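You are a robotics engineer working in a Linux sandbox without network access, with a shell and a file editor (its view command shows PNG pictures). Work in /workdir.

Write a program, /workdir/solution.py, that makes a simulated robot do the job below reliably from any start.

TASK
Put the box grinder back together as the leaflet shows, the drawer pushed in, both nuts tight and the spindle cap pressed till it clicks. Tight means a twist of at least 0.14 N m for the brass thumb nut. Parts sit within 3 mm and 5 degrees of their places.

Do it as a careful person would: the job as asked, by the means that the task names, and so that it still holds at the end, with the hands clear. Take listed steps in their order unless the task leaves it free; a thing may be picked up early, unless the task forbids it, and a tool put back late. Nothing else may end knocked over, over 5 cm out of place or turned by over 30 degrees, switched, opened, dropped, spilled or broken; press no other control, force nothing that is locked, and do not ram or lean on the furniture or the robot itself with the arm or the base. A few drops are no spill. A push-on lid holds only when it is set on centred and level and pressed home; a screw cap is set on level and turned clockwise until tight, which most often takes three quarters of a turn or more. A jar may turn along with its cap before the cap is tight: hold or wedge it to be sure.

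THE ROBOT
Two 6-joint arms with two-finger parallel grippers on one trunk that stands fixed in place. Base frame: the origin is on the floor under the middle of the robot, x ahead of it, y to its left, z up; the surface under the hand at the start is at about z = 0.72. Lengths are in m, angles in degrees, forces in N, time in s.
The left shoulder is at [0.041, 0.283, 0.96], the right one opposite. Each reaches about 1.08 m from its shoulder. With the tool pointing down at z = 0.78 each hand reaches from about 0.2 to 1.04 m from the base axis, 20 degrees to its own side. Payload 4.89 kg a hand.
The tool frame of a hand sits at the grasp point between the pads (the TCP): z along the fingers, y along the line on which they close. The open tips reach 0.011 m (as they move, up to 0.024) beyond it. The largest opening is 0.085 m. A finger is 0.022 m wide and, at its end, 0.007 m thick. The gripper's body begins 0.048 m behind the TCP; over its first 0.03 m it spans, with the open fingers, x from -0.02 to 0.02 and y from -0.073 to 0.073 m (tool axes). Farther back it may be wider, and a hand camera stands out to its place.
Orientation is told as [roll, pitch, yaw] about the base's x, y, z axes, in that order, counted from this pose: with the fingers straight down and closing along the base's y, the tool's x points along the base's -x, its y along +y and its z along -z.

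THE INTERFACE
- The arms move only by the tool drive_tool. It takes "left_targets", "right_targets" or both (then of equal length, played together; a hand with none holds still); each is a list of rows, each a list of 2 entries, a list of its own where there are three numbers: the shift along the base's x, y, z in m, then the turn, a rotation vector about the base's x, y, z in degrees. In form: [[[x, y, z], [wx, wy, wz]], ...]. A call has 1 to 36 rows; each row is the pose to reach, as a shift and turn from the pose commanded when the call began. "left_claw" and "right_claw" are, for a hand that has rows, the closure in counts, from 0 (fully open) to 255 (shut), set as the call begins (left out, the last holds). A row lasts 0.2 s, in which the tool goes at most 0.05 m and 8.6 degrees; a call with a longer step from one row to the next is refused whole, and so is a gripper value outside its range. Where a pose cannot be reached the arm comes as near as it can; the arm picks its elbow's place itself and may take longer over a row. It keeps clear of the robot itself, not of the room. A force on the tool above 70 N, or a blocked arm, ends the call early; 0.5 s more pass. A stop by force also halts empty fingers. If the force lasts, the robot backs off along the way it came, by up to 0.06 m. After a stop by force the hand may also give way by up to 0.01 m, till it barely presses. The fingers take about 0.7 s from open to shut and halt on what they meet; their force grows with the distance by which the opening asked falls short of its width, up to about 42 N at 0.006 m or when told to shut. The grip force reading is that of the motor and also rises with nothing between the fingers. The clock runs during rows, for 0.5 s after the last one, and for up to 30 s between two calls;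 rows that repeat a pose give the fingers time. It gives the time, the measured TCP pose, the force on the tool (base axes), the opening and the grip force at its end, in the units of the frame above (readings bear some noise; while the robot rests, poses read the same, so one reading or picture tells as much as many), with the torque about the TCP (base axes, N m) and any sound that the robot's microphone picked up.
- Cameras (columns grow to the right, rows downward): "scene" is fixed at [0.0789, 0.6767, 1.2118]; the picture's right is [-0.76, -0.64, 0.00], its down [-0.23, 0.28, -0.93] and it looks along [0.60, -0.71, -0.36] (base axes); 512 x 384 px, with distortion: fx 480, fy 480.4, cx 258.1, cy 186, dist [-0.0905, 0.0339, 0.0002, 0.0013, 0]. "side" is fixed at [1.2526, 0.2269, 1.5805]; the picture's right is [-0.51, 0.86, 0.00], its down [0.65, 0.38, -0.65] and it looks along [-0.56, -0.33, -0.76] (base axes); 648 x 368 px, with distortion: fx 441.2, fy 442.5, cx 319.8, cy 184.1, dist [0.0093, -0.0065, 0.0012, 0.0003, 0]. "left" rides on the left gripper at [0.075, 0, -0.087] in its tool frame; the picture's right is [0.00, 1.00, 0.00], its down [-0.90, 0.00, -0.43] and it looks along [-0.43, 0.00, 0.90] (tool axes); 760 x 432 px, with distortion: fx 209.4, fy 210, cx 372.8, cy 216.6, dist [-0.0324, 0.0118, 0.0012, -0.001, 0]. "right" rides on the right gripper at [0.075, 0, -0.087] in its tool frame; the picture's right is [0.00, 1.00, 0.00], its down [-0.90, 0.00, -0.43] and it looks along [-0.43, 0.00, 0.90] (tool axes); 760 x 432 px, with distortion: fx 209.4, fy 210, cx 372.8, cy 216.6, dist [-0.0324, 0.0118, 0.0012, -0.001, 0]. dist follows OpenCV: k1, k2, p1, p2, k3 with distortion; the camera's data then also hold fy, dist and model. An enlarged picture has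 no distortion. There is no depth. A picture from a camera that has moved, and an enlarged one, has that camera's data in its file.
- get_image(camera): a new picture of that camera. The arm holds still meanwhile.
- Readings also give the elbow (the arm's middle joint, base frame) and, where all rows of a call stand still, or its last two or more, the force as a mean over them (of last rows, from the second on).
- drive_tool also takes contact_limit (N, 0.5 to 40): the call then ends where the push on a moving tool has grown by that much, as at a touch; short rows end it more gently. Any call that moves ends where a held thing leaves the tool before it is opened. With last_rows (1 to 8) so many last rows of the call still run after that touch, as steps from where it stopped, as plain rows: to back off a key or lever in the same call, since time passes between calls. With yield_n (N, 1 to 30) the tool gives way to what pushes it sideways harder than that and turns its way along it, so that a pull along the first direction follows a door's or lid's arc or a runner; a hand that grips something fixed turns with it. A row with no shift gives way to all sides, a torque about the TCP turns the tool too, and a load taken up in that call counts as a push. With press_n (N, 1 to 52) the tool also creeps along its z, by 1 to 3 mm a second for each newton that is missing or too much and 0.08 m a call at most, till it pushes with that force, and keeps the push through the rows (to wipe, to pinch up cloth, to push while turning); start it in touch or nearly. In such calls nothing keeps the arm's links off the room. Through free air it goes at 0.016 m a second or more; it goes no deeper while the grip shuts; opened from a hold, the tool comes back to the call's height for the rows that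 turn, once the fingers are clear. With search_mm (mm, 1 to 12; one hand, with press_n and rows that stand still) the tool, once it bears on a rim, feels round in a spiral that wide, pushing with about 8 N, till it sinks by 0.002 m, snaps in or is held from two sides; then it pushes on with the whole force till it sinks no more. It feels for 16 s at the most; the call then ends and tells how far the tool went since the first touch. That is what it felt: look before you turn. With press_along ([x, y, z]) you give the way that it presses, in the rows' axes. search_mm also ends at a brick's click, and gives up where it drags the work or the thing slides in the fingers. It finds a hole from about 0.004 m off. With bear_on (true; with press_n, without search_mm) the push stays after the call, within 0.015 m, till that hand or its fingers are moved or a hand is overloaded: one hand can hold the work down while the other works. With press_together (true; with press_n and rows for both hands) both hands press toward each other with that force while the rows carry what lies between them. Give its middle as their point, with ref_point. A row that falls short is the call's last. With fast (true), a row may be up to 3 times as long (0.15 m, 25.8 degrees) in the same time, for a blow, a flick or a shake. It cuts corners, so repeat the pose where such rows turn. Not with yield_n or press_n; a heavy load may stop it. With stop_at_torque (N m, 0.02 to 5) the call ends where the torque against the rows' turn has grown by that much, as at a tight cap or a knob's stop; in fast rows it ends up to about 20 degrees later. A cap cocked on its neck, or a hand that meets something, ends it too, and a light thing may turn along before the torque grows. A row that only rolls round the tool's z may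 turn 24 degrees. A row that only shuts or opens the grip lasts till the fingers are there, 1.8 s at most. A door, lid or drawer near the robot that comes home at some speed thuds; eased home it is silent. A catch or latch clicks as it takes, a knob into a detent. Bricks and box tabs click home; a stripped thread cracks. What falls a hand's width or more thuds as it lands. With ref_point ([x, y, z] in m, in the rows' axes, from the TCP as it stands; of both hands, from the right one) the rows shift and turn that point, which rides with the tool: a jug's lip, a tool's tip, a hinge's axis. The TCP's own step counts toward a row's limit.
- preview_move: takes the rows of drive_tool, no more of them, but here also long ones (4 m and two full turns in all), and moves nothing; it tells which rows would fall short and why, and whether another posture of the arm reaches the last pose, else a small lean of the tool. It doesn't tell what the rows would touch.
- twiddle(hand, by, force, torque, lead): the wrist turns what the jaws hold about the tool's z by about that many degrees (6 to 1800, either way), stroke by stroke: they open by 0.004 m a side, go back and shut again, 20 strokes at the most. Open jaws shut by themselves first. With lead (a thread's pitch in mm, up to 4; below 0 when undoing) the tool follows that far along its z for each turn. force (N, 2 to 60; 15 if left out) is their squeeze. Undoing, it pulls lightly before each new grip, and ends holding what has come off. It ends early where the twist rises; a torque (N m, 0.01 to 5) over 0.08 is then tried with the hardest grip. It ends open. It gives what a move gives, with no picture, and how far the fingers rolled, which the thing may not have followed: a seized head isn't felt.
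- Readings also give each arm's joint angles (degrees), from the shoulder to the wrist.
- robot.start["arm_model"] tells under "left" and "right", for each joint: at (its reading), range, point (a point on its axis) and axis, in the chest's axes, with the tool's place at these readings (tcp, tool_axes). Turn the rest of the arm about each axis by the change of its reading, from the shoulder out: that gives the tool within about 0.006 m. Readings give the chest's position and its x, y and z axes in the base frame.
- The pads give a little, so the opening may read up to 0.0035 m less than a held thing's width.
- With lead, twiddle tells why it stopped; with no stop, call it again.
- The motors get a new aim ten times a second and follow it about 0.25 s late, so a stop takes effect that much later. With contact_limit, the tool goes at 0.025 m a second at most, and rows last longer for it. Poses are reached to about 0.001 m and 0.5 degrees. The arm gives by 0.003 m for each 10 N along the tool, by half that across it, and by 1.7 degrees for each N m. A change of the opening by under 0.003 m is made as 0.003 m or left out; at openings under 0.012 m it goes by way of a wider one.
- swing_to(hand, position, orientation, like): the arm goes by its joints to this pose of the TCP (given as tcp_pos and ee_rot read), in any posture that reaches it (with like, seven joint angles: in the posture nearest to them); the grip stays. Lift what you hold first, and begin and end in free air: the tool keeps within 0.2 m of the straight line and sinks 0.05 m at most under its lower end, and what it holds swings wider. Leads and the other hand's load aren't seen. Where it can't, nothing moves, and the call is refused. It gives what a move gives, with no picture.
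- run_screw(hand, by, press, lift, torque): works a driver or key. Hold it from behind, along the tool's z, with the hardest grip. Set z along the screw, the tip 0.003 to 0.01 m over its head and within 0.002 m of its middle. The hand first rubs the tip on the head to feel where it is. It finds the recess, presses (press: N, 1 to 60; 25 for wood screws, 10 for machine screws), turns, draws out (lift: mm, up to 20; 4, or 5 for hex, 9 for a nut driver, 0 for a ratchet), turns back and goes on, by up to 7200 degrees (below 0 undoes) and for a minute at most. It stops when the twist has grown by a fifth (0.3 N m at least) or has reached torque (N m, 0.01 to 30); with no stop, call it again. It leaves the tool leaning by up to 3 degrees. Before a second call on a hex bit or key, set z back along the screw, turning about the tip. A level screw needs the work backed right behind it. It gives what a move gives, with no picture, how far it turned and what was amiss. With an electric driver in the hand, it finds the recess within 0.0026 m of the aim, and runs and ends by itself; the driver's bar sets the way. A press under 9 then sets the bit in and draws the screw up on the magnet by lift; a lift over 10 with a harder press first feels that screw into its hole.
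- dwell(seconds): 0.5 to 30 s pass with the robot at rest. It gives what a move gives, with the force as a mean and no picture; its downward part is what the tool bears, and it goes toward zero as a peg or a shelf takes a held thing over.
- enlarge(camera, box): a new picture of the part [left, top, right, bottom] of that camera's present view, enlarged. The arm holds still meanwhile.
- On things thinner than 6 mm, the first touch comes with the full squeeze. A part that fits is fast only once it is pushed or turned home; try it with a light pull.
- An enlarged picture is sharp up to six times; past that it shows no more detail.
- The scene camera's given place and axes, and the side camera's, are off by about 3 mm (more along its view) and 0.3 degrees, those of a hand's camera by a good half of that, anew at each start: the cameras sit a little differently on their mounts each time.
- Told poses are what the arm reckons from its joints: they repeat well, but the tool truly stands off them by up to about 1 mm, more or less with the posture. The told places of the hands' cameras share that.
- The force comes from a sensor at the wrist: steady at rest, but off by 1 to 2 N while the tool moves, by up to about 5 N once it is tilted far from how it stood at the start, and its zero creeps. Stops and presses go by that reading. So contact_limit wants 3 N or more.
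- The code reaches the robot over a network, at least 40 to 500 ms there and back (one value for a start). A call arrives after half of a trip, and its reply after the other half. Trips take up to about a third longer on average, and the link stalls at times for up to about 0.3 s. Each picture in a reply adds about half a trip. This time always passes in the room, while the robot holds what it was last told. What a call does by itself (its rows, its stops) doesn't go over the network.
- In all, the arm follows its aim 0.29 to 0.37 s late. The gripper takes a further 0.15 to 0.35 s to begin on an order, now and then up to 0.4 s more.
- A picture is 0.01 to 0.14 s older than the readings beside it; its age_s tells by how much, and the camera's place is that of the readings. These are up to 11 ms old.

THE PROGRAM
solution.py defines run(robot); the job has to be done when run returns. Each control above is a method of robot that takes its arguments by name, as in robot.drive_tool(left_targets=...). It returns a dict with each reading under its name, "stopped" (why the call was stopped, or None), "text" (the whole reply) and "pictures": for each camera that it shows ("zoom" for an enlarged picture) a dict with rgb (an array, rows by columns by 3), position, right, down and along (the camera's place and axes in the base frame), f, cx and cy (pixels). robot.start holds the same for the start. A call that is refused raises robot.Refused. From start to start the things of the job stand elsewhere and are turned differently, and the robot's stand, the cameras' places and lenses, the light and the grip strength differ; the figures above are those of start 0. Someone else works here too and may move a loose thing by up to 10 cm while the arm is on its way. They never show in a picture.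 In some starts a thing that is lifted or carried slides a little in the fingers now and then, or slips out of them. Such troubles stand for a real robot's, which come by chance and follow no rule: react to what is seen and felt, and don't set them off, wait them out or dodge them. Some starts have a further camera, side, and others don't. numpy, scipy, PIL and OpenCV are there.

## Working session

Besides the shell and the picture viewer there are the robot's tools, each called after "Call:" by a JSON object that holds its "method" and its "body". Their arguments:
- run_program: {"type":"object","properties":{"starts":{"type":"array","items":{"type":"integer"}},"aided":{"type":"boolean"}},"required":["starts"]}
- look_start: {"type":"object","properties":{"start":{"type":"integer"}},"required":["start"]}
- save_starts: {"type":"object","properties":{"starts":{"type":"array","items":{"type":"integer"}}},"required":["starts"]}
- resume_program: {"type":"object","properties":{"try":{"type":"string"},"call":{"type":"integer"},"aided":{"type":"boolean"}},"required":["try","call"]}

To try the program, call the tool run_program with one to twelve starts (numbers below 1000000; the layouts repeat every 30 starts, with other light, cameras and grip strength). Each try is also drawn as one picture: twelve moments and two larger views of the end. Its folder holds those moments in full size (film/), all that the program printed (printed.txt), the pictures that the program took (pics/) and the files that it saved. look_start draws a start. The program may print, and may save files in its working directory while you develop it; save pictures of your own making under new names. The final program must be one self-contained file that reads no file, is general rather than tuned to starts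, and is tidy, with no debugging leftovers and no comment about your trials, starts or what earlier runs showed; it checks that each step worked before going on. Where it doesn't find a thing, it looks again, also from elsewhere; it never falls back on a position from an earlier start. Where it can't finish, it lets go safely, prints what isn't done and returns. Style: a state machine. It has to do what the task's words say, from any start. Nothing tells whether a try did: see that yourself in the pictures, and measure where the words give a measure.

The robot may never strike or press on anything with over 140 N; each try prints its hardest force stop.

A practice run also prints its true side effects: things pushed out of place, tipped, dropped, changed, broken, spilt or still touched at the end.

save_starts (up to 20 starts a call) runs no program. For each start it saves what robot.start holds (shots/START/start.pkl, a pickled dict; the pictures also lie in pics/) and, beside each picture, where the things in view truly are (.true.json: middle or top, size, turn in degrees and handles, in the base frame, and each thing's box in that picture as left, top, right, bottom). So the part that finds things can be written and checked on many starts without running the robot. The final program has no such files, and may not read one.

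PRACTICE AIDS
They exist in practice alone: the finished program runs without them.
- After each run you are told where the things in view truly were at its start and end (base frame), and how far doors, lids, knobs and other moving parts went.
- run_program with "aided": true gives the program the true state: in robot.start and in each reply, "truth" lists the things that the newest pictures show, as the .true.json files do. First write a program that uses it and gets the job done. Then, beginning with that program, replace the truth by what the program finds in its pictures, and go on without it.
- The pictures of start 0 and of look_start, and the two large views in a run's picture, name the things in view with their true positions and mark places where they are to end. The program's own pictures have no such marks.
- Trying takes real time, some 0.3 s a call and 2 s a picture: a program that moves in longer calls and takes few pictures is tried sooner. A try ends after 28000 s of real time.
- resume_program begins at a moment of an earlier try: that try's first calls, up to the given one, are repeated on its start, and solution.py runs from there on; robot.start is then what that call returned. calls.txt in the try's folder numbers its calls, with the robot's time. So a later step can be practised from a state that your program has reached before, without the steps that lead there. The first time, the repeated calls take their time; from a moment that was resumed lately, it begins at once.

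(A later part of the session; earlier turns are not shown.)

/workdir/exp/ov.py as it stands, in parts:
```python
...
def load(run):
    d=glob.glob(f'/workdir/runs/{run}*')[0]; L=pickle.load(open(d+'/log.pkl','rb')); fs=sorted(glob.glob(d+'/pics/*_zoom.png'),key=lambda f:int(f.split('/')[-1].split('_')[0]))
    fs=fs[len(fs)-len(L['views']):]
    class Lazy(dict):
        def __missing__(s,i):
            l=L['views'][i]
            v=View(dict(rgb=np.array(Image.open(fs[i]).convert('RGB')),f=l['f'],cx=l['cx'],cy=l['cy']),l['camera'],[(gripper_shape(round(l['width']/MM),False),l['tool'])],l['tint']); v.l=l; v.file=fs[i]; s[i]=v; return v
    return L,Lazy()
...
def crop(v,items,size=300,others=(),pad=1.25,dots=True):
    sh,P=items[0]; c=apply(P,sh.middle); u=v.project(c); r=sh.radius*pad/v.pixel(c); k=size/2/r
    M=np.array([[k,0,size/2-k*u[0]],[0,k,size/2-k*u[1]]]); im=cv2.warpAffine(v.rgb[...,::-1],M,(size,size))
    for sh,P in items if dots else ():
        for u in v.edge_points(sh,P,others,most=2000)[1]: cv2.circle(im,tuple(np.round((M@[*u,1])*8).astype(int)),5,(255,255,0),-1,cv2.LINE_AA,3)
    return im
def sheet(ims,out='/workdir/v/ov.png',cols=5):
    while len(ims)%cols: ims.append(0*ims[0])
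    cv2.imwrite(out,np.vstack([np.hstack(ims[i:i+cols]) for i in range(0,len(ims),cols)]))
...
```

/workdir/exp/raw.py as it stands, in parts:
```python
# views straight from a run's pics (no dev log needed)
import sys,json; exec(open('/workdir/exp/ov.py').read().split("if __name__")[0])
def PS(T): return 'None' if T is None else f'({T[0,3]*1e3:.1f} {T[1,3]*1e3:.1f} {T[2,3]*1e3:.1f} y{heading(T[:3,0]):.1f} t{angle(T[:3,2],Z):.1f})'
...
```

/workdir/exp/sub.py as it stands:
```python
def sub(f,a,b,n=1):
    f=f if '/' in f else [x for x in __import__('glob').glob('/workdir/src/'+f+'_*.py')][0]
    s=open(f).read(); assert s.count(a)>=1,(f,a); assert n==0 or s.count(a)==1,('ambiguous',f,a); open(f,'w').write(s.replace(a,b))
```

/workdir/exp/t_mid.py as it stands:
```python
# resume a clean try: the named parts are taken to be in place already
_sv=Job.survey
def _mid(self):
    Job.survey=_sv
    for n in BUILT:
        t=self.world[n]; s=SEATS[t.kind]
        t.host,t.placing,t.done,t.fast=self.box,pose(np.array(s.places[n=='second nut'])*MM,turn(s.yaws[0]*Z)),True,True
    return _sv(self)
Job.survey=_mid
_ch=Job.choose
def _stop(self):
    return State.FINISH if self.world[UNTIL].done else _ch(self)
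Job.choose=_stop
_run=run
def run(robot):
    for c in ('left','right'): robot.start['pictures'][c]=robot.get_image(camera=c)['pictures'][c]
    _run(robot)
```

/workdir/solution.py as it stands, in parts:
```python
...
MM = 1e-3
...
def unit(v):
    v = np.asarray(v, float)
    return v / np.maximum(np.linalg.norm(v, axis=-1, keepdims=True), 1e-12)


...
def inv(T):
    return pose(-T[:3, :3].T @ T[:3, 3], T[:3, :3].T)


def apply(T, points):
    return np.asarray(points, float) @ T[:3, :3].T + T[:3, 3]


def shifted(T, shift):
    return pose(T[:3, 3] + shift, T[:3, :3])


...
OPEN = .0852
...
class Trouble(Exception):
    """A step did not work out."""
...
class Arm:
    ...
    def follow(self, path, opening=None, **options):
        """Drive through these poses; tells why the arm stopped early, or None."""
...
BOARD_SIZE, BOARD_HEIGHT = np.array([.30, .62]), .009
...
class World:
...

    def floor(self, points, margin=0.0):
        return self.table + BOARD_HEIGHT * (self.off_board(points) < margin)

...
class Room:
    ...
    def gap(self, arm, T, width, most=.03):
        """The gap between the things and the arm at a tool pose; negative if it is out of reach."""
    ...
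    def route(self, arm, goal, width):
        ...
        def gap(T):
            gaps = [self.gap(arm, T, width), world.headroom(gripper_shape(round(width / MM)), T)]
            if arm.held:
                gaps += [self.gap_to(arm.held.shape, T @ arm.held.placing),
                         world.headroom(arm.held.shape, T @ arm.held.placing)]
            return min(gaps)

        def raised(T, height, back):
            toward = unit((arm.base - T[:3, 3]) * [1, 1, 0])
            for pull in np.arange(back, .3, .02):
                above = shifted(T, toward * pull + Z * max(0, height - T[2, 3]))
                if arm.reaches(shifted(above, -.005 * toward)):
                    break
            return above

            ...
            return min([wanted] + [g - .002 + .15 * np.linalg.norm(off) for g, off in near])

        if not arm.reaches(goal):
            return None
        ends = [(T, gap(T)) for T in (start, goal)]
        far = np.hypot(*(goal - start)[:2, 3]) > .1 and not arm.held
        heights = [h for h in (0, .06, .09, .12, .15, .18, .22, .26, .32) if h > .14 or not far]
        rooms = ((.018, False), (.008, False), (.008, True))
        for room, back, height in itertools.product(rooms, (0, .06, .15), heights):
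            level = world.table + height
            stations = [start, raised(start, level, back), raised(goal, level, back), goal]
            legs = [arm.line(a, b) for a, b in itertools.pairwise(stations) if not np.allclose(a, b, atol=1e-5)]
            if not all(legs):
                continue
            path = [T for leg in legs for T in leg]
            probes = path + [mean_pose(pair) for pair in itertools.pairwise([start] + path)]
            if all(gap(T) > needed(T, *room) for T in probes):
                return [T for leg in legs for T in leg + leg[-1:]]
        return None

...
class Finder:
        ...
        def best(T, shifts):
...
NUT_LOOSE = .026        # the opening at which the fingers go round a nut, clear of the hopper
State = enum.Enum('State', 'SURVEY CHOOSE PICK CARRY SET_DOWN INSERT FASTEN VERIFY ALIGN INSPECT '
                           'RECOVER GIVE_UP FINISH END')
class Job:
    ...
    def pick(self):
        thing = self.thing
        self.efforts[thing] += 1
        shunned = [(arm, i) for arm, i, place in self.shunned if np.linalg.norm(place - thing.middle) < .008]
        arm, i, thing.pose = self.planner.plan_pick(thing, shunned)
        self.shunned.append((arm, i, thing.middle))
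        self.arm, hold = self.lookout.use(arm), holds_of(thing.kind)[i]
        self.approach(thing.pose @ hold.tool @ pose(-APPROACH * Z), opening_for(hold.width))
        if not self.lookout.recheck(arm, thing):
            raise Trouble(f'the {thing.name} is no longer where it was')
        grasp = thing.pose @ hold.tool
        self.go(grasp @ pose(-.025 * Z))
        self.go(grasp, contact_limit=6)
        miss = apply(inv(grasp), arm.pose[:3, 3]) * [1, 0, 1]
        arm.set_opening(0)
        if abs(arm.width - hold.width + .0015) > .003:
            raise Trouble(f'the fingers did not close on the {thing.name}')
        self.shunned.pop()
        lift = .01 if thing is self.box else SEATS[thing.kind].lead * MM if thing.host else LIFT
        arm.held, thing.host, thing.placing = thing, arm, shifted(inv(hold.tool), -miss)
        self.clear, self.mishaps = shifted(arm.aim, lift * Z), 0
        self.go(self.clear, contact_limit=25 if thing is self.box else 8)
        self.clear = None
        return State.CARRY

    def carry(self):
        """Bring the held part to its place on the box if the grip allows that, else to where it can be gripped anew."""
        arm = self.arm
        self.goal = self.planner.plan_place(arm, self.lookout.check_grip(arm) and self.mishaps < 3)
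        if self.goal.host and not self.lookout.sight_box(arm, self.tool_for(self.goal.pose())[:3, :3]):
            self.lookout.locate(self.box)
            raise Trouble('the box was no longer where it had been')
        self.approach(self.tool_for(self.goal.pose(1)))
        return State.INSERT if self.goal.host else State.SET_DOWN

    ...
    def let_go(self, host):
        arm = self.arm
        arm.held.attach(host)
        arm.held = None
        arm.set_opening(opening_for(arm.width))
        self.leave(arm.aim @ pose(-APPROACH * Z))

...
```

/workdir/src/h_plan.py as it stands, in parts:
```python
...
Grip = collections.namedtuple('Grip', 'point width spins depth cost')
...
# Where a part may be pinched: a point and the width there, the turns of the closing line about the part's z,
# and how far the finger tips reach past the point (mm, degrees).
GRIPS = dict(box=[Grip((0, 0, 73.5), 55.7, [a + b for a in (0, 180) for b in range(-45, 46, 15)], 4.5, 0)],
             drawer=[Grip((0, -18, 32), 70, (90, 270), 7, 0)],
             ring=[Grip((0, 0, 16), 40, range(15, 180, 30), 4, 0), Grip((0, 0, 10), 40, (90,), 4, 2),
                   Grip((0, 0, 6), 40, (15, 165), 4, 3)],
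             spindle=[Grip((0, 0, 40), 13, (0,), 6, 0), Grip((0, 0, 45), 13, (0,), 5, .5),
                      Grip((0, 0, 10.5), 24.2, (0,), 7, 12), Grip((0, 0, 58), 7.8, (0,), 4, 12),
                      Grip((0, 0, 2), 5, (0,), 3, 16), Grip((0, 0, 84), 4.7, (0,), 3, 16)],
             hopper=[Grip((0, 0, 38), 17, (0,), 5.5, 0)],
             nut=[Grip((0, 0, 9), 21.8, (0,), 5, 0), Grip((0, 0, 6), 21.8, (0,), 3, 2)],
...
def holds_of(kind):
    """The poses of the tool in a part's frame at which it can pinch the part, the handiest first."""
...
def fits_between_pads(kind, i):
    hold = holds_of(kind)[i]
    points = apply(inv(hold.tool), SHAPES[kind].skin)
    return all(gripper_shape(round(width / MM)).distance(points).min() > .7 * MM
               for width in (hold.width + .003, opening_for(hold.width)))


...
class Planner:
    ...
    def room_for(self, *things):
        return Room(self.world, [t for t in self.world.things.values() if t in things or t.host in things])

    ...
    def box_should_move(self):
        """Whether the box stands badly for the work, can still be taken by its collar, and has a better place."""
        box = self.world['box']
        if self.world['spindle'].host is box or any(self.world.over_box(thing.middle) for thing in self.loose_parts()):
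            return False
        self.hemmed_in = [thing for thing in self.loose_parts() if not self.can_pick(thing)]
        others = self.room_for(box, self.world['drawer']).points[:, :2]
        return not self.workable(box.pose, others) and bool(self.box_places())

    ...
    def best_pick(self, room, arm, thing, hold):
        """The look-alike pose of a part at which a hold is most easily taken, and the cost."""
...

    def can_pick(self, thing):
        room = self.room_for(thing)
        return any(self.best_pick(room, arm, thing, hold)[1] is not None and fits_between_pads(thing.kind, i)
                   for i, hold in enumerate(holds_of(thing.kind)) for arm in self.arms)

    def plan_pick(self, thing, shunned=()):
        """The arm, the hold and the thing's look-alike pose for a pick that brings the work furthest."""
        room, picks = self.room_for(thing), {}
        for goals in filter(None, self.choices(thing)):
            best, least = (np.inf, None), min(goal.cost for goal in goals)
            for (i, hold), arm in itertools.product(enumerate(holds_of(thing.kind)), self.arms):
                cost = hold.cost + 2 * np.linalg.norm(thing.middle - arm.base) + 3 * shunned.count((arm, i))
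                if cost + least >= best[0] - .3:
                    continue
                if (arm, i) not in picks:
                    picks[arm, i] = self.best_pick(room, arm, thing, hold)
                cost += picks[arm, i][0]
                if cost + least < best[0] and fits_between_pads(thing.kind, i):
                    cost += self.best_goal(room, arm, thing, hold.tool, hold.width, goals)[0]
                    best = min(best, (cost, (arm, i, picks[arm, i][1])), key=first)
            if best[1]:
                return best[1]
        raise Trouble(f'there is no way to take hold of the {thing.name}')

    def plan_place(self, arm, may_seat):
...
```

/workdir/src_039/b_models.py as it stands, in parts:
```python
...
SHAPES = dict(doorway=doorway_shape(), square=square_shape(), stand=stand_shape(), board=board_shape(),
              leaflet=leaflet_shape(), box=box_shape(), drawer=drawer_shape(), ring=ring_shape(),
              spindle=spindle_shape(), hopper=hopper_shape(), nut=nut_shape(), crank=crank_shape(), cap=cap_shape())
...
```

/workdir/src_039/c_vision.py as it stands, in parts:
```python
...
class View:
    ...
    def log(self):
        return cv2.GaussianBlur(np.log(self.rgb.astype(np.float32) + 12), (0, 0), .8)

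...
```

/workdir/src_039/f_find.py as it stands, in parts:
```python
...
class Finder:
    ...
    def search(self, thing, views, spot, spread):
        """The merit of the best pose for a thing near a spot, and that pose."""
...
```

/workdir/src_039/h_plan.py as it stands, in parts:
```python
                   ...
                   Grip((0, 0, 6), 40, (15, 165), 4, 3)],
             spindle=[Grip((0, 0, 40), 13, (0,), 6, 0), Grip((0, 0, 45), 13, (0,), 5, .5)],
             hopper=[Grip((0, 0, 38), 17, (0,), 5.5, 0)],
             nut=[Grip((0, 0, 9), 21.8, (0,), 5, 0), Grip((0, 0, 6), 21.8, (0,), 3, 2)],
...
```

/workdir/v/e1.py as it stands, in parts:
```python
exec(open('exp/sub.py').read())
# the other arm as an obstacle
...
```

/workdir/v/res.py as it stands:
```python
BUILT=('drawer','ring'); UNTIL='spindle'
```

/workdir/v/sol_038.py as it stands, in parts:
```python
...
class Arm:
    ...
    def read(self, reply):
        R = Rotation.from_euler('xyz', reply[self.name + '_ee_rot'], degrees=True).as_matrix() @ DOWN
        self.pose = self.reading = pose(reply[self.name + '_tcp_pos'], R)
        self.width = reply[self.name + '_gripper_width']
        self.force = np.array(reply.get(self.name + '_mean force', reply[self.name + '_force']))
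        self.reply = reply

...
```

```bash
cd /workdir && grep -n -A24 -m1 "## pick" runs/041_start170/log.txt | cut -c1-220; cat v/slips.py
```

```text
16:[469s c37 v22] ## pick spindle
17-[469s c37 v22]   pick right 2544 c22.2 lean 142 tilt 44 (1077.4 -135.1 732.9 y-178.3 t98.3)
18-[487s c39 v23]   refit spindle True 0.92 d[ 0.74 -0.14  0.3 ] r[-0.    0.06  0.21]
19-[496s c43 v23] ## carry spindle
20-[496s c44 v24]   grip spindle [0.0, 0.57] d[7.05 0.07 6.73] r[  0.1  -36.89   0.19] w6.0
21-[496s c44 v24]   place rest (538.9 170.2 733.9 y0.0 t97.4) c0.0
22-[498s c45 v24]     drive_tool {} | stopped in row 4 (right hand): the held thing left the tool
23-[498s c45 v24] !!  Trouble the spindle has slipped out of the fingers
24-[498s c45 v24] ## recover spindle
25-[501s c46 v24] ## choose spindle
26-[507s c50 v26]   search spindle 0.14 (1114.8 -113.9 719.4 y1.9 t6.2)
27-[513s c54 v28]   search spindle 1.18 (1102.4 -112.7 732.5 y-8.5 t98.1)
28-[513s c54 v28]   cand spindle [np.float64(1.18)] (1102.4 -112.7 732.5 y-8.5 t98.1)
29-[520s c58 v30]   search spindle 1.12 (1102.7 -112.6 732.9 y11.7 t98.6)
30-[520s c58 v30] ## pick spindle
31-[520s c58 v30] !!  Trouble there is no way to take hold of the spindle
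32-[520s c58 v30] ## recover spindle
33-[535s c59 v30] ## choose spindle
34-[542s c63 v32]   search spindle 1.15 (1102.0 -112.5 732.5 y8.1 t98.7)
35-[542s c63 v32] ## pick spindle
36-[542s c63 v32] !!  Trouble there is no way to take hold of the spindle
37-[542s c63 v32] ## recover spindle
38-[556s c64 v32] ## choose spindle
39-[561s c68 v34]   search spindle 1.02 (1101.9 -112.6 732.4 y8.7 t98.6)
40-[561s c68 v34] ## pick spindle
import sys,re,glob,pickle,numpy as np
for r in sys.argv[1:]:
  for d in sorted(glob.glob(f'/workdir/runs/{r}_start*')):
    ls=open(d+'/log.txt').read().splitlines()
    try: D=pickle.load(open(d+'/snap.pkl','rb'))
    except Exception: D={}
    for i,l in enumerate(ls):
        m=re.search(r'c(\d+) v\d+\] !!\s+Trouble the ([\w ]+) has slipped out',l)
        if m:
            n=m[2]; st=[x for x in ls[:i] if '##' in x][-1].split('## ')[1].split()[0]
            S=pickle.loads(D[int(m[1])]) if int(m[1]) in D else None
            at=(S['things'][n][0][:3,3]*1e3).round() if S else None
            box=(S['things']['box'][0][:3,3]*1e3).round() if S else None
            nxt=next((x for x in ls[i:] if re.search(r'\]\s+pick (left|right)',x)),'')
            print(d[-11:],st,n,'at',at,'box',box,'->',nxt[nxt.find('('):])
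```

```bash
cd /workdir && python v/slips.py 027 028 029 030 031 032 034 035 036 037 2>/dev/null | grep spindle | cut -c1-170; python - <<'E'
import glob,re,collections
C=collections.defaultdict(lambda:[0,0])
for f in sorted(glob.glob('/workdir/runs/0[23]*/log.txt')):
    if int(f.split('/')[-2][:3])<25: continue
    cur=None;name=None
    for l in open(f):
        m=re.search(r'## pick (.*)',l)
        if m: name=m[1].split()[-1]; cur=None
        m=re.search(r'pick (left|right) \d+ c([\d.]+) lean (\d+) tilt (\d+) .* t([\d.]+)\)',l)
        if m: cur=(name,'lying' if float(m[5])>30 else 'up'); C[cur][0]+=1
        if 'has slipped out' in l and cur: C[cur][1]+=1; cur=None
for k in sorted(C): print(k,C[k])
E
```

```text
028_start66 pick spindle at [545.   6. 763.] box [764. -47. 730.] -> (536.9 0.3 733.0 y179.8 t96.9)
028_start80 carry spindle at [546. 173. 763.] box [678. -10. 730.] -> (529.5 181.4 733.2 y-176.7 t97.2)
34_start126 carry spindle at [ 941. -172.  871.] box [764. -45. 730.] -> (966.9 -167.5 733.3 y-175.6 t96.8)
34_start126 carry spindle at [ 969. -168.  862.] box [764. -45. 730.] -> (1014.3 -166.4 734.1 y-170.9 t97.1)
34_start126 carry spindle at [ 995. -171.  884.] box [764. -45. 730.] -> 
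34_start132 pick spindle at [928. 226. 764.] box [516.  97. 721.] -> (942.2 224.7 733.6 y172.9 t97.2)
('box', 'up') [49, 0]
('cap', 'lying') [26, 2]
('cap', 'up') [63, 2]
('crank', 'lying') [31, 2]
('crank', 'up') [69, 7]
('drawer', 'up') [80, 5]
('hopper', 'up') [68, 5]
('nut', 'lying') [18, 1]
('nut', 'up') [138, 6]
('ring', 'up') [71, 1]
('spindle', 'lying') [30, 6]
('spindle', 'up') [52, 0]
```

```bash
cd /workdir && python - <<'E'
import glob,re
exec(open('/workdir/v/sol_038.py').read())
for f in sorted(glob.glob('/workdir/runs/0[23]*/log.txt')):
    if int(f.split('/')[-2][:3])<25: continue
    L=open(f).read().splitlines(); name=None
    for i,l in enumerate(L):
        m=re.search(r'## pick (.*)',l)
        if m: name=m[1]
        m=re.search(r'pick (left|right) (\d+) c([\d.]+) lean (\d+) tilt (\d+) \((\S+) (\S+) (\S+) .* t([\d.]+)\)',l)
        if m and name=='spindle' and float(m[9])>30:
            j=next((k for k in range(i,len(L)) if '## choose' in L[k]),len(L)); seg=L[i:j]
            g=[re.sub(r'\s+',' ',x[x.find('d['):x.find(' w')]) for x in seg if 'grip spindle' in x]
            tr=[x[x.find('Trouble')+8:][-30:] for x in seg if '!!' in x]
            print(f.split('/')[-2],'c',m[3],'lean',m[4],'tilt',m[5],m[6],m[7],g[:1],tr)
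E
```

```text
028_start66 c 3.6 lean 112 tilt 16 940.7 -172.4 ['d[-0.38 0.28 -0.11] r[0.14 0.98 0.47]'] []
028_start66 c 4.6 lean 60 tilt 37 544.4 5.8 [] ['has slipped out of the fingers']
028_start66 c 4.6 lean 60 tilt 37 536.9 0.3 ['d[ 0.25 -0.19 0.25] r[0.36 0.19 0.29]'] []
028_start72 c 3.1 lean 105 tilt 8 927.5 224.6 ['d[-0.25 -0.15 0.55] r[-0.05 -0.04 -0.09]'] []
028_start72 c 4.4 lean 53 tilt 44 545.6 5.6 ['d[ 0.02 -0.4 0.15] r[0.45 0.17 0.42]'] []
028_start80 c 3.6 lean 112 tilt 16 925.9 -134.9 ['d[0.33 0.14 0.14] r[ 0. 0.34 -0.05]'] ['has slipped out of the fingers']
028_start80 c 4.4 lean 53 tilt 45 529.5 181.4 ['d[0.21 0.24 0.02] r[-0.08 -0.2 -0.25]'] []
031_start102 c 3.1 lean 105 tilt 8 927.8 224.9 ['d[-0.11 -0.3 0.4 ] r[-0.07 0.18 -0.3 ]'] []
031_start102 c 4.4 lean 53 tilt 45 546.9 -129.0 ['d[0.23 0.13 0.28] r[-0.11 0.37 -0.19]'] []
031_start109 c 5.8 lean 128 tilt 30 942.1 34.2 ['d[-0.51 -0.22 -0.65] r[-0.29 0.82 -0.55]'] []
031_start109 c 4.6 lean 60 tilt 37 544.3 -11.9 ['d[-0.23 0.33 0.19] r[-0.35 0.17 -0.34]'] []
031_start95 c 6.0 lean 135 tilt 38 985.4 76.2 ['d[-0.05 -0.11 0.37] r[-0.05 -0.38 -0.06]'] []
031_start95 c 4.4 lean 53 tilt 44 590.5 -61.5 ['d[ 0.22 -0.06 0.43] r[ 0.06 0.51 -0.03]'] []
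034_start126 c 3.6 lean 112 tilt 16 941.3 -172.9 ['d[-0.4 0.15 0.2 ] r[0.1 0.49 0.28]'] ['has slipped out of the fingers']
034_start126 c 4.6 lean 120 tilt 23 966.9 -167.5 ['d[ 0.16 -0.09 0.02] r[-0.13 0.45 -0.41]'] ['has slipped out of the fingers']
034_start126 c 5.8 lean 128 tilt 30 1014.3 -166.4 ['d[-0.56 -0.43 -0.64] r[-0.33 0.5 -0.52]'] ['has slipped out of the fingers']
034_start130 c 2.4 lean 98 tilt 0 873.4 -227.7 ['d[0.18 0.36 0.51] r[ 0. 0.34 -0.06]'] []
034_start130 c 4.6 lean 60 tilt 37 594.4 32.2 ['d[-0.45 0.14 -0.22] r[ 0.04 -0.35 -0.1 ]'] []
034_start132 c 3.1 lean 105 tilt 8 927.7 225.6 [] ['has slipped out of the fingers']
034_start132 c 3.4 lean 105 tilt 8 942.2 224.7 ['d[ 0.84 -0.17 0.3 ] r[-0.04 0.24 -0.16]'] []
034_start132 c 4.4 lean 53 tilt 44 545.8 -127.5 ['d[ 0.01 0.38 -0.04] r[-0.27 -0.1 -0.32]'] []
036_start140 c 3.6 lean 112 tilt 16 926.8 -137.5 ['d[-0.42 -0.07 0.31] r[ 0. 0.36 -0.08]'] []
036_start140 c 4.4 lean 53 tilt 43 542.2 171.0 ['d[-0.27 0. -0.07] r[ 0.03 -0.17 0.01]'] []
037_start139 c 4.6 lean 120 tilt 23 942.2 35.3 ['d[-0.24 0. -0.02] r[ 0.01 0.45 -0.07]'] []
037_start139 c 4.6 lean 60 tilt 37 545.8 -15.9 ['d[ 0.09 -0.33 -0.01] r[ 0.16 -0.1 0.25]'] []
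037_start155 c 6.0 lean 135 tilt 38 985.7 75.7 ['d[-0.37 0.06 0.19] r[0.07 0.25 0.1 ]'] []
037_start155 c 4.4 lean 53 tilt 45 592.3 -47.4 ['d[0.15 0.66 0.22] r[-0.45 0.25 -0.6 ]'] []
037_start156 c 3.6 lean 112 tilt 16 940.6 -172.6 ['d[ 0.23 -0.26 0.47] r[-0.06 0.18 -0.12]'] []
037_start156 c 3.5 lean 38 tilt 58 545.3 4.7 [] ['its way: it does not get there']
037_start156 c 4.4 lean 53 tilt 45 545.4 4.7 ['d[ 0.43 -0.03 0.57] r[-0.01 0.77 -0.02]'] []
```

```bash
cd /workdir && cp src_039/h_plan.py src/h_plan.py && python - <<'E'
exec(open('exp/sub.py').read())
sub('h','''# and how far the finger tips reach past the point (mm, degrees).
''','''# and how far the finger tips reach past the point (mm, degrees). A makeshift grip can drag a part but not lift it.
MAKESHIFT = 20
''')
sub('h','''             spindle=[Grip((0, 0, 40), 13, (0,), 6, 0), Grip((0, 0, 45), 13, (0,), 5, .5)],
''','''             spindle=[Grip((0, 0, 40), 13, (0,), 6, 0), Grip((0, 0, 45), 13, (0,), 5, .5),
                      Grip((0, 0, 10.5), 24.2, (0,), 7, MAKESHIFT), Grip((0, 0, 58), 7.8, (0,), 4, MAKESHIFT),
                      Grip((0, 0, 2), 5, (0,), 3, MAKESHIFT + 4), Grip((0, 0, 84), 4.7, (0,), 3, MAKESHIFT + 4)],
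''')
sub('h','''    def can_pick(self, thing):
        room = self.room_for(thing)
        return any(self.best_pick(room, arm, thing, hold)[1] is not None and fits_between_pads(thing.kind, i)
                   for i, hold in enumerate(holds_of(thing.kind)) for arm in self.arms)
''','''    def any_pick(self, thing, makeshift=False):
        """The first arm, hold and look-alike pose with which a part can be gripped at all; None if there is none."""
        room = self.room_for(thing)
        for (i, hold), arm in itertools.product(enumerate(holds_of(thing.kind)), self.arms):
            if makeshift == (hold.cost >= MAKESHIFT):
                alike = self.best_pick(room, arm, thing, hold)[1]
                if alike is not None and fits_between_pads(thing.kind, i):
                    return arm, i, alike
        return None
''')
sub('h','if not self.can_pick(thing)]','if not self.any_pick(thing)]')
sub('h','if cost + least >= best[0] - .3:','if hold.cost >= MAKESHIFT or cost + least >= best[0] - .3:')
sub('h','''        raise Trouble(f'there is no way to take hold of the {thing.name}')
''','''        pick = self.any_pick(thing, makeshift=True)
        if pick is None:
            raise Trouble(f'there is no way to take hold of the {thing.name}')
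        return pick
''')
sub('i','SURVEY CHOOSE PICK CARRY','SURVEY CHOOSE PICK DRAG CARRY')
sub('i','''        self.clear, self.mishaps = shifted(arm.aim, lift * Z), 0
''','''        if hold.cost >= MAKESHIFT:
            return State.DRAG
        self.clear, self.mishaps = shifted(arm.aim, lift * Z), 0
''')
sub('i','''    def carry(self):
''','''    def drag(self):
        """Draw a part toward the board by the end that is within reach."""
        arm, room = self.arm, self.planner.room_for(self.thing)
        way = unit((self.world.board - arm.aim)[:3, 3] * [1, 1, 0])
        path = [shifted(arm.aim, far * MM * way + MM * Z) for far in range(5, 81, 5)]
        arm.follow(list(itertools.takewhile(lambda T: room.gap(arm, T, OPEN) > .005, path)), contact_limit=4)
        self.let_go(None)
        return State.CHOOSE

    def carry(self):
''')
sub('e','''        for room, back, height in itertools.product(rooms, (0, .06, .15), heights):
            level = world.table + height
            stations = [start, raised(start, level, back), raised(goal, level, back), goal]
''','''        backs = [(0, 0), (.06, .06), (.15, .15)]
        if arm.held and world.behind_board(arm.held.middle):        # draw it in from the table's edge as it rises
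            backs = [(.15, 0), (.08, 0)] + backs
        for room, back, height in itertools.product(rooms, backs, heights):
            level = world.table + height
            stations = [start, raised(start, level, back[0]), raised(goal, level, back[1]), goal]
''')
sub('e','''    def floor(self''','''    def behind_board(self, point):
        return apply(inv(self.board), point)[0] > BOARD_SIZE[0] / 2

    def floor(self''')
E
grep -n "can_pick" src/*.py; grep -h "board (" runs/037*/log.txt | cut -c1-70 | head -4; ./build.sh; awk 'length>120' solution.py; python -c "
exec(open('solution.py').read())
for k in GRIPS: print(k,max(h.cost for h in holds_of(k) if h.cost<MAKESHIFT),end='; ')"; ./build.sh exp/dev.py exp/t_job.py exp/t_mid.py v/res.py
```

```text
[17s c20 v14]   board (765.4 29.9 728.0 y0.0 t0.0) leaflet (937.0 -353
[15s c20 v14]   board (816.6 -67.0 730.4 y-1.1 t0.0) leaflet (1002.8 -
[20s c20 v14]   board (716.6 30.4 729.5 y0.0 t0.0) leaflet (899.6 -360
[20s c20 v14]   board (817.8 -32.6 729.3 y-0.6 t0.0) leaflet (1000.8 -
box 3.1; drawer 3.1; ring 10.6; spindle 7.6; hopper 3.1; nut 9.1; crank 10.1; cap 7.1; 
```

Call:
{"method": "resume_program", "body": {"try": "039_start170", "call": 156, "aided": true}}

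```text
start 170: the program ran to its end; ended at 833 s after 184 calls; force stops 0; side effects: none; picture: runs/042_start170/film.png
truly, at the start (base frame, m): grinder box middle [0.677, -0.01, 0.775], turned 179.0 degrees; grounds drawer middle [0.648, -0.17, 0.751], turned -43.0 degrees; burr ring middle [0.665, 0.249, 0.735], turned 15.0 degrees; burr spindle middle [0.969, -0.132, 0.728], turned 87.0 degrees; grinder hopper middle [0.825, 0.175, 0.751], turned 0.0 degrees; grinder crank middle [0.938, -0.326, 0.73], turned -98.0 degrees; brass thumb nut middle [0.843, -0.462, 0.727], turned 155.0 degrees; brass thumb nut middle [0.624, -0.342, 0.736], turned 20.0 degrees; spindle cap middle [0.863, -0.344, 0.737], turned 2.0 degrees
truly, at the end (base frame, m): grinder box middle [0.677, -0.01, 0.775], turned 179.0 degrees; grounds drawer middle [0.677, 0.012, 0.761], turned 179.0 degrees; burr ring middle [0.677, -0.01, 0.807], turned -1.0 degrees; burr spindle middle [0.473, 0.166, 0.728], turned -144.0 degrees; grinder hopper middle [0.825, 0.175, 0.751], turned 0.0 degrees; grinder crank middle [0.938, -0.326, 0.73], turned -98.0 degrees; brass thumb nut middle [0.843, -0.462, 0.727], turned 155.0 degrees; brass thumb nut middle [0.624, -0.342, 0.736], turned 20.0 degrees; spindle cap middle [0.863, -0.344, 0.737], turned 2.0 degrees
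truly, parts that move: sandwich press switch turns from -7 (shut) to 7 (open) degrees: -7 at the start, -7 to -7 on the way, -7 at the end
pick: the spindle is no longer where it was
pick: the spindle is no longer where it was
pick: the spindle is no longer where it was
pick: the spindle is no longer where it was
insert: the spindle has slid in the fingers
pick: the spindle is no longer where it was
pick: the spindle is no longer where it was
not done: spindle, hopper, first nut, second nut, crank, cap, the turn of the crank
```

```bash
cd /workdir && sed -n '14,200p' runs/042_start170/log.txt | grep -v -E "## (recover|choose)" | sed 's/np.float64//g; s/  */ /g' | cut -c1-150 | head -90
```

```text
[469s c37 v22] search spindle 0.99 (1077.3 -134.9 732.8 y-13.3 t98.4)
[469s c37 v22] ## pick spindle
[469s c37 v22] pick right 2544 c30.2 lean 142 tilt 44 (1077.3 -134.9 732.8 y-178.3 t98.4)
[482s c39 v23] refit spindle True 0.91 d[ 0.89 -0.27 0.35] r[-0. 0.06 0.3 ]
[488s c42 v23] ## drag spindle
[502s c49 v25] search spindle 1.15 (999.4 -119.5 732.4 y-50.5 t97.5)
[502s c49 v25] ## pick spindle
[502s c49 v25] pick right 771 c6.0 lean 135 tilt 37 (999.4 -119.5 732.4 y-178.1 t97.5)
[509s c51 v26] refit spindle True 0.79 d[0.87 0.18 0.49] r[ 0.01 0.14 -0.36]
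[517s c55 v26] ## carry spindle
[517s c56 v27] grip spindle [0.78, 0.64] d[ 1.49 -0.14 1.27] r[-0.08 -2.26 -0.1 ] w12.7
[517s c56 v27] place rest (539.6 170.7 733.8 y0.0 t97.4) c0.0
[528s c58 v27] ## set_down spindle
[528s c59 v28] grip spindle [0.79, 0.79] d[ 1.38 -0.13 1.11] r[-0.1 -1.73 -0.11] w12.7
[533s c61 v28] drive_tool {'contact_limit': 3} | stopped in row 7 (right hand): touch
[551s c69 v30] search spindle 1.16 (534.9 173.4 737.9 y124.7 t97.2)
[551s c69 v30] ## pick spindle
[551s c69 v30] pick left 100 c2.0 lean 60 tilt 37 (534.9 173.4 737.9 y-179.9 t97.2)
[565s c71 v31] refit spindle False 0.47 d[0. 0. 0.] r[0. 0. 0.]
[565s c71 v31] !! Trouble the spindle is no longer where it was
[578s c78 v33] search spindle 1.17 (535.1 173.4 737.3 y123.4 t97.1)
[578s c78 v33] ## pick spindle
[578s c78 v33] pick left 181 c2.6 lean 53 tilt 45 (535.1 173.4 737.3 y-179.9 t97.1)
[592s c80 v34] refit spindle False 0.44 d[0. 0. 0.] r[0. 0. 0.]
[592s c80 v34] !! Trouble the spindle is no longer where it was
[604s c87 v36] search spindle 1.17 (535.1 173.4 736.7 y136.5 t96.5)
[604s c87 v36] ## pick spindle
[604s c87 v36] pick left 87 c1.9 lean 45 tilt 52 (535.1 173.4 736.7 y-0.1 t96.5)
[620s c89 v37] refit spindle False 0.33 d[0. 0. 0.] r[0. 0. 0.]
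[620s c89 v37] !! Trouble the spindle is no longer where it was
[637s c96 v39] search spindle 1.15 (535.0 173.7 737.7 y125.2 t97.4)
[637s c96 v39] ## pick spindle
[637s c96 v39] pick left 219 c2.8 lean 53 tilt 45 (535.0 173.7 737.7 y-179.9 t97.4)
[650s c98 v40] refit spindle False 0.45 d[0. 0. 0.] r[0. 0. 0.]
[650s c98 v40] !! Trouble the spindle is no longer where it was
[663s c105 v42] search spindle 1.14 (535.1 173.6 737.6 y123.9 t97.2)
[663s c105 v42] ## pick spindle
[663s c105 v42] pick right 100 c2.0 lean 60 tilt 37 (535.1 173.6 737.6 y-179.9 t97.2)
[682s c108 v43] refit spindle True 0.56 d[-0.64 -0.99 -0.06] r[ 0.02 -0.06 0.31]
[690s c112 v43] ## carry spindle
[690s c113 v44] grip spindle [0.66, 0.68] d[-0.38 -0.37 -0.83] r[ 0.4 -1.04 0.53] w12.5
[690s c113 v44] place seat (0.0 0.0 58.0 y135.0 t0.0) c0.0
[696s c115 v45] refit box True 0.96 d[ 0.26 0.64 -0.01] r[ 0.02 0.01 -0.24]
[698s c116 v45] ## insert spindle
[698s c117 v46] refit box True 0.98 d[0.02 0.12 0.06] r[0.01 0. 0.02]
[698s c118 v47] grip spindle [0.71, 0.74] d[-0.1 -0.24 -0.15] r[ 0.25 -0.2 0.23] w12.5
[704s c120 v47] drive_tool {'contact_limit': 4} | stopped in row 3 (right hand): touch
[704s c120 v47] short spindle d[-0.12 -0.65 25.94] r[-0.19 0.09 -0.29] [ 0.9 -1.1 2.5]
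[704s c121 v48] grip spindle [0.71, 0.74] d[-0.03 -0.04 0.03] r[ 0.09 -0. -0.17] w12.5
[708s c123 v48] drive_tool {'contact_limit': 4} | stopped in row 5 (right hand): touch
[708s c123 v48] short spindle d[ 0.14 0.99 26.05] r[ 0.05 0.12 -0.12] [ 1. -0.7 2.1]
[711s c125 v48] drive_tool {'contact_limit': 4} | stopped in row 4 (right hand): touch
[711s c125 v48] short spindle d[-0.77 0.49 25.95] r[0.05 0.12 0.38] [ 0.4 -0.5 1. ]
[714s c127 v48] drive_tool {'contact_limit': 4} | stopped in row 4 (right hand): touch
[714s c127 v48] short spindle d[ 1.17 -0.71 25.93] r[ 0.36 -0.32 -0.18] [ 0.1 -0.6 1.8]
[717s c129 v48] drive_tool {'contact_limit': 4} | stopped in row 4 (right hand): touch
[717s c129 v48] short spindle d[-0.08 0.65 26.24] r[-0.3 -0.09 -0.04] [ 0.5 -0.1 1.5]
[721s c131 v48] drive_tool {'contact_limit': 4} | stopped in row 5 (right hand): touch
[721s c131 v48] short spindle d[-0.68 -0.58 25.99] r[0.19 0.13 0.41] [ 0.7 -0.5 1.2]
[721s c132 v49] grip spindle [0.72, 0.73] d[-0.04 -0.08 -0. ] r[ 0.18 -0.08 -0.07] w12.5
[725s c134 v49] drive_tool {'contact_limit': 4} | stopped in row 4 (right hand): touch
[725s c134 v49] short spindle d[ 0.61 0.91 25.91] r[-0.35 -0.16 -0.34] [ 0.2 -0.3 2.1]
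[728s c136 v49] drive_tool {'contact_limit': 4} | stopped in row 5 (right hand): touch
[728s c136 v49] short spindle d[-0.73 -0.67 25.95] r[0.11 0.08 0.2 ] [ 0.3 -0.2 1.6]
[731s c138 v49] drive_tool {'contact_limit': 4} | stopped in row 4 (right hand): touch
[731s c138 v49] short spindle d[ 1.47 0.39 25.92] r[ 0.07 -0.02 -0.29] [ 0.6 -1.6 1.2]
[734s c140 v49] drive_tool {'contact_limit': 4} | stopped in row 4 (right hand): touch
[734s c140 v49] short spindle d[-0.94 -0.11 25.82] r[ 0.07 -0.02 0.21] [ 0.4 -1.1 2.3]
[738s c142 v49] drive_tool {'contact_limit': 4} | stopped in row 5 (right hand): touch
[738s c142 v49] short spindle d[ 0.16 -0.61 25.92] r[ 0.07 -0.02 0.21] [ 0.6 -0.4 1.2]
[738s c143 v50] grip spindle [0.71, 0.76] d[-17.4 -0.04 -5.88] r[ 0.06 -18.52 0.31] w12.5
[738s c143 v50] !! Trouble the spindle has slid in the fingers
[740s c144 v50] ## carry spindle
[740s c145 v51] grip spindle [0.72, 0.73] d[-0.06 0.01 -0.17] r[ 0.02 -0.12 0.01] w12.5
[740s c145 v51] place rest (539.6 170.7 733.8 y180.0 t97.4) c0.0
[746s c146 v51] ## set_down spindle
[746s c147 v52] grip spindle [0.64, 0.86] d[ 8.1 -0.26 23.37] r[-0.01 18.32 0.32] w12.5
[753s c150 v52] TRUE burr spindle [473. 166. 728.] -144.0 97
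[767s c156 v54] search spindle 0.00 (525.2 167.8 730.7 y-132.9 t95.8)
[774s c160 v56] search spindle 0.85 (511.2 168.6 736.1 y164.8 t96.1)
[774s c160 v56] search spindle 0.86 (511.2 168.7 736.0 y163.5 t96.0)
[774s c160 v56] search spindle -0.06 (695.3 225.5 739.7 y144.3 t95.7)
[774s c160 v56] search spindle 0.35 (619.1 62.7 742.0 y-105.8 t96.7)
[774s c160 v56] cand spindle [(0.86), (0.85), (0.35), (-0.06)] (511.2 168.7 736.0 y163.5 t96.0)
[783s c164 v58] search spindle 1.20 (511.3 168.0 737.6 y-152.1 t97.3)
[783s c164 v58] ## pick spindle
[783s c164 v58] pick left 181 c2.6 lean 53 tilt 45 (511.3 168.0 737.6 y179.2 t97.3)
[796s c166 v59] refit spindle False 0.46 d[0. 0. 0.] r[0. 0. 0.]
[796s c166 v59] !! Trouble the spindle is no longer where it was
[808s c173 v61] search spindle 1.14 (511.6 167.8 737.4 y-139.3 t96.7)
```

```bash
cd /workdir && cat exp/ov.py; sed -n '/^def fit/,$p' src/c_vision.py
```

```text
# offline viewer: python3 exp/ov.py RUN [tag-substring] [kind] -> v/ov.png
import sys,glob,pickle
exec(''.join(open(f).read() for f in sorted(glob.glob('/workdir/src/[a-z]_*.py'))))
from PIL import Image
np.set_printoptions(precision=2,suppress=True,linewidth=170)
def load(run):
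    d=glob.glob(f'/workdir/runs/{run}*')[0]; L=pickle.load(open(d+'/log.pkl','rb')); fs=sorted(glob.glob(d+'/pics/*_zoom.png'),key=lambda f:int(f.split('/')[-1].split('_')[0]))
    fs=fs[len(fs)-len(L['views']):]
    class Lazy(dict):
        def __missing__(s,i):
            l=L['views'][i]
            v=View(dict(rgb=np.array(Image.open(fs[i]).convert('RGB')),f=l['f'],cx=l['cx'],cy=l['cy']),l['camera'],[(gripper_shape(round(l['width']/MM),False),l['tool'])],l['tint']); v.l=l; v.file=fs[i]; s[i]=v; return v
    return L,Lazy()
def world_of(L):
    W=World(); W.board,W.table,W.clutter=L['board'],L['table'],L['clutter']
    for n,T in L['poses'].items(): W[n].pose=T
    return W
def crop(v,items,size=300,others=(),pad=1.25,dots=True):
    sh,P=items[0]; c=apply(P,sh.middle); u=v.project(c); r=sh.radius*pad/v.pixel(c); k=size/2/r
    M=np.array([[k,0,size/2-k*u[0]],[0,k,size/2-k*u[1]]]); im=cv2.warpAffine(v.rgb[...,::-1],M,(size,size))
    for sh,P in items if dots else ():
        for u in v.edge_points(sh,P,others,most=2000)[1]: cv2.circle(im,tuple(np.round((M@[*u,1])*8).astype(int)),5,(255,255,0),-1,cv2.LINE_AA,3)
    return im
def sheet(ims,out='/workdir/v/ov.png',cols=5):
    while len(ims)%cols: ims.append(0*ims[0])
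    cv2.imwrite(out,np.vstack([np.hstack(ims[i:i+cols]) for i in range(0,len(ims),cols)]))
if __name__=='__main__':
    L,V=load(sys.argv[1]); tag=sys.argv[2] if len(sys.argv)>2 else ''; kinds=sys.argv[3].split(',') if len(sys.argv)>3 and sys.argv[3] else None
    size=int(sys.argv[4]) if len(sys.argv)>4 else 260; ims=[]
    for t,kind,T,ids,others in L['fits']:
        if tag in t and (not kinds or kind in kinds):
            for i in ids:
                im=crop(V[i],[(SHAPES[kind],T)],size,[(SHAPES[k],P) for k,P in others]); cv2.putText(im,f'{i} {t}',(3,12),0,.42,(0,0,255),1); ims.append(im)
    print(len(ims)); sheet(ims[-30:],cols=min(len(ims),max(1,1500//size)))
def fit(shape, T, views, doubt, reach, others=(), axes=np.eye(3), wobble=.3):
    """Move a shape till its edges lie on those in the pictures.
    doubt: how far off T may be, along and about the axes (mm, degrees); reach: the same for its edges (mm);
    wobble: how far each camera may stand off its told place (mm)."""
    total = np.zeros(6 + 3 * len(views))
    firmness = np.array([*doubt] + [wobble] * 3 * len(views), float) ** -2
    for k in range(6):
        rows, gaps, clear, scales = [], [], [], []
        pivot = apply(T, shape.middle)
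        for i, view in enumerate(views):
            shift = total[6 + 3 * i:9 + 3 * i] * MM
            points, uv, normals = view.edge_points(shape, shifted(T, shift), others)
            if len(points) < 6:
                continue
            pixels = max(3, min(40, reach * MM / view.pixel(pivot)) * .62 ** k)
            gap, weight = view.find_edges(uv, normals, pixels)
            moved = [view.project(points + 1e-2 * MM * e) - uv for e in (X, Y, Z)]
            slope = np.stack([(m * normals).sum(1) / 1e-2 for m in moved], 1)
            row = np.zeros((len(points), len(total)))
            row[:, :3] = slope @ axes
            row[:, 3:6] = np.radians(np.cross((points - pivot - shift) / MM, slope)) @ axes
            row[:, 6 + 3 * i:9 + 3 * i] = slope
            rows.append(row)
            gaps.append(gap)
            clear.append(weight)
            scales.append(np.full(len(gap), pixels / 3.5))
        if not rows:
            break
        J, gap, clear, scale = np.vstack(rows), np.hstack(gaps), np.hstack(clear), np.hstack(scales)
        step = np.zeros(len(total))
        for _ in range(6):
            weight = clear / (1 + ((gap - J @ step) / scale) ** 2) / (6 * scale ** 2)
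            step = np.linalg.solve(J.T @ (J * weight[:, None]) + np.diag(firmness),
                                   J.T @ (weight * gap) - firmness * total)
        total += step
        T = shifted(turned(T, turn(axes @ step[3:6]), pivot), axes @ step[:3] * MM)
    return T


def edge_support(shape, T, view, others=()):
    """For each point of a shape's edges that the picture should show, how clearly it does (0 to 1)."""
    _, uv, normals = view.edge_points(shape, T, others)
    if len(uv) < 6:
        return np.zeros(0)
    slack = max(1.2, np.clip(shape.radius / 60, .3 * MM, .8 * MM) / view.pixel(apply(T, shape.middle)))
    gap, clear = view.find_edges(uv, normals, 2.5 * slack)
    return np.sqrt(clear) * np.exp(-.5 * (gap / slack) ** 2)


def agreement(shape, T, views, others=()):
    """The share of a shape's edges that show in the pictures."""
    support = np.hstack([[]] + [edge_support(shape, T, view, others) for view in views])
    return float(support.mean()) if len(support) > 25 else 0.0


def true_mount(view, tool, width):
    """Where a hand's camera sits in the tool frame, judged by the finger pads in its picture."""
    shape = pads_shape(width)
    points, _, normals = view.edge_points(shape, tool)
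    shifts = np.mgrid[-12:13, -12:13, -12:13:2].reshape(3, -1).T * MM / 2
    u, v = np.clip(view.project(points + shifts[:, None]) + .5, 0, view.size - 1).astype(int).transpose(2, 0, 1)
    score = edge_maps(cv2.GaussianBlur(view.log, (0, 0), 1))[v, u, edge_bins(normals)].mean(1)
    seen = fit(shape, shifted(tool, shifts[score.argmax()]), [view], (2, 2, 2, .12, .12, .12), 1.2, wobble=.001)
    return inv(seen) @ view.camera
```

```bash
cd /workdir && cat > v/o.py <<'E'
import sys; args=sys.argv[1:]; exec(open('/workdir/exp/ov.py').read().split("if __name__")[0])
L,V=load(args[0]); want=[int(a) for a in args[1].split(',')]; size=int(args[2]); ims=[]; raws=[]
for t,kind,T,ids,others in L['fits']:
    for i in ids:
        if i in want:
            im=crop(V[i],[(SHAPES[kind],T)],size,[(SHAPES[k],P) for k,P in others],1.05); cv2.putText(im,f'{i} {t}',(3,12),0,.42,(0,0,255),1); ims.append(im)
            raws.append(crop(V[i],[(SHAPES[kind],T)],size,pad=1.05,dots=False))
sheet(ims+raws,cols=len(ims))
E
python v/o.py 042 31,37,43,44,51 320
```

```text
(no output)
```

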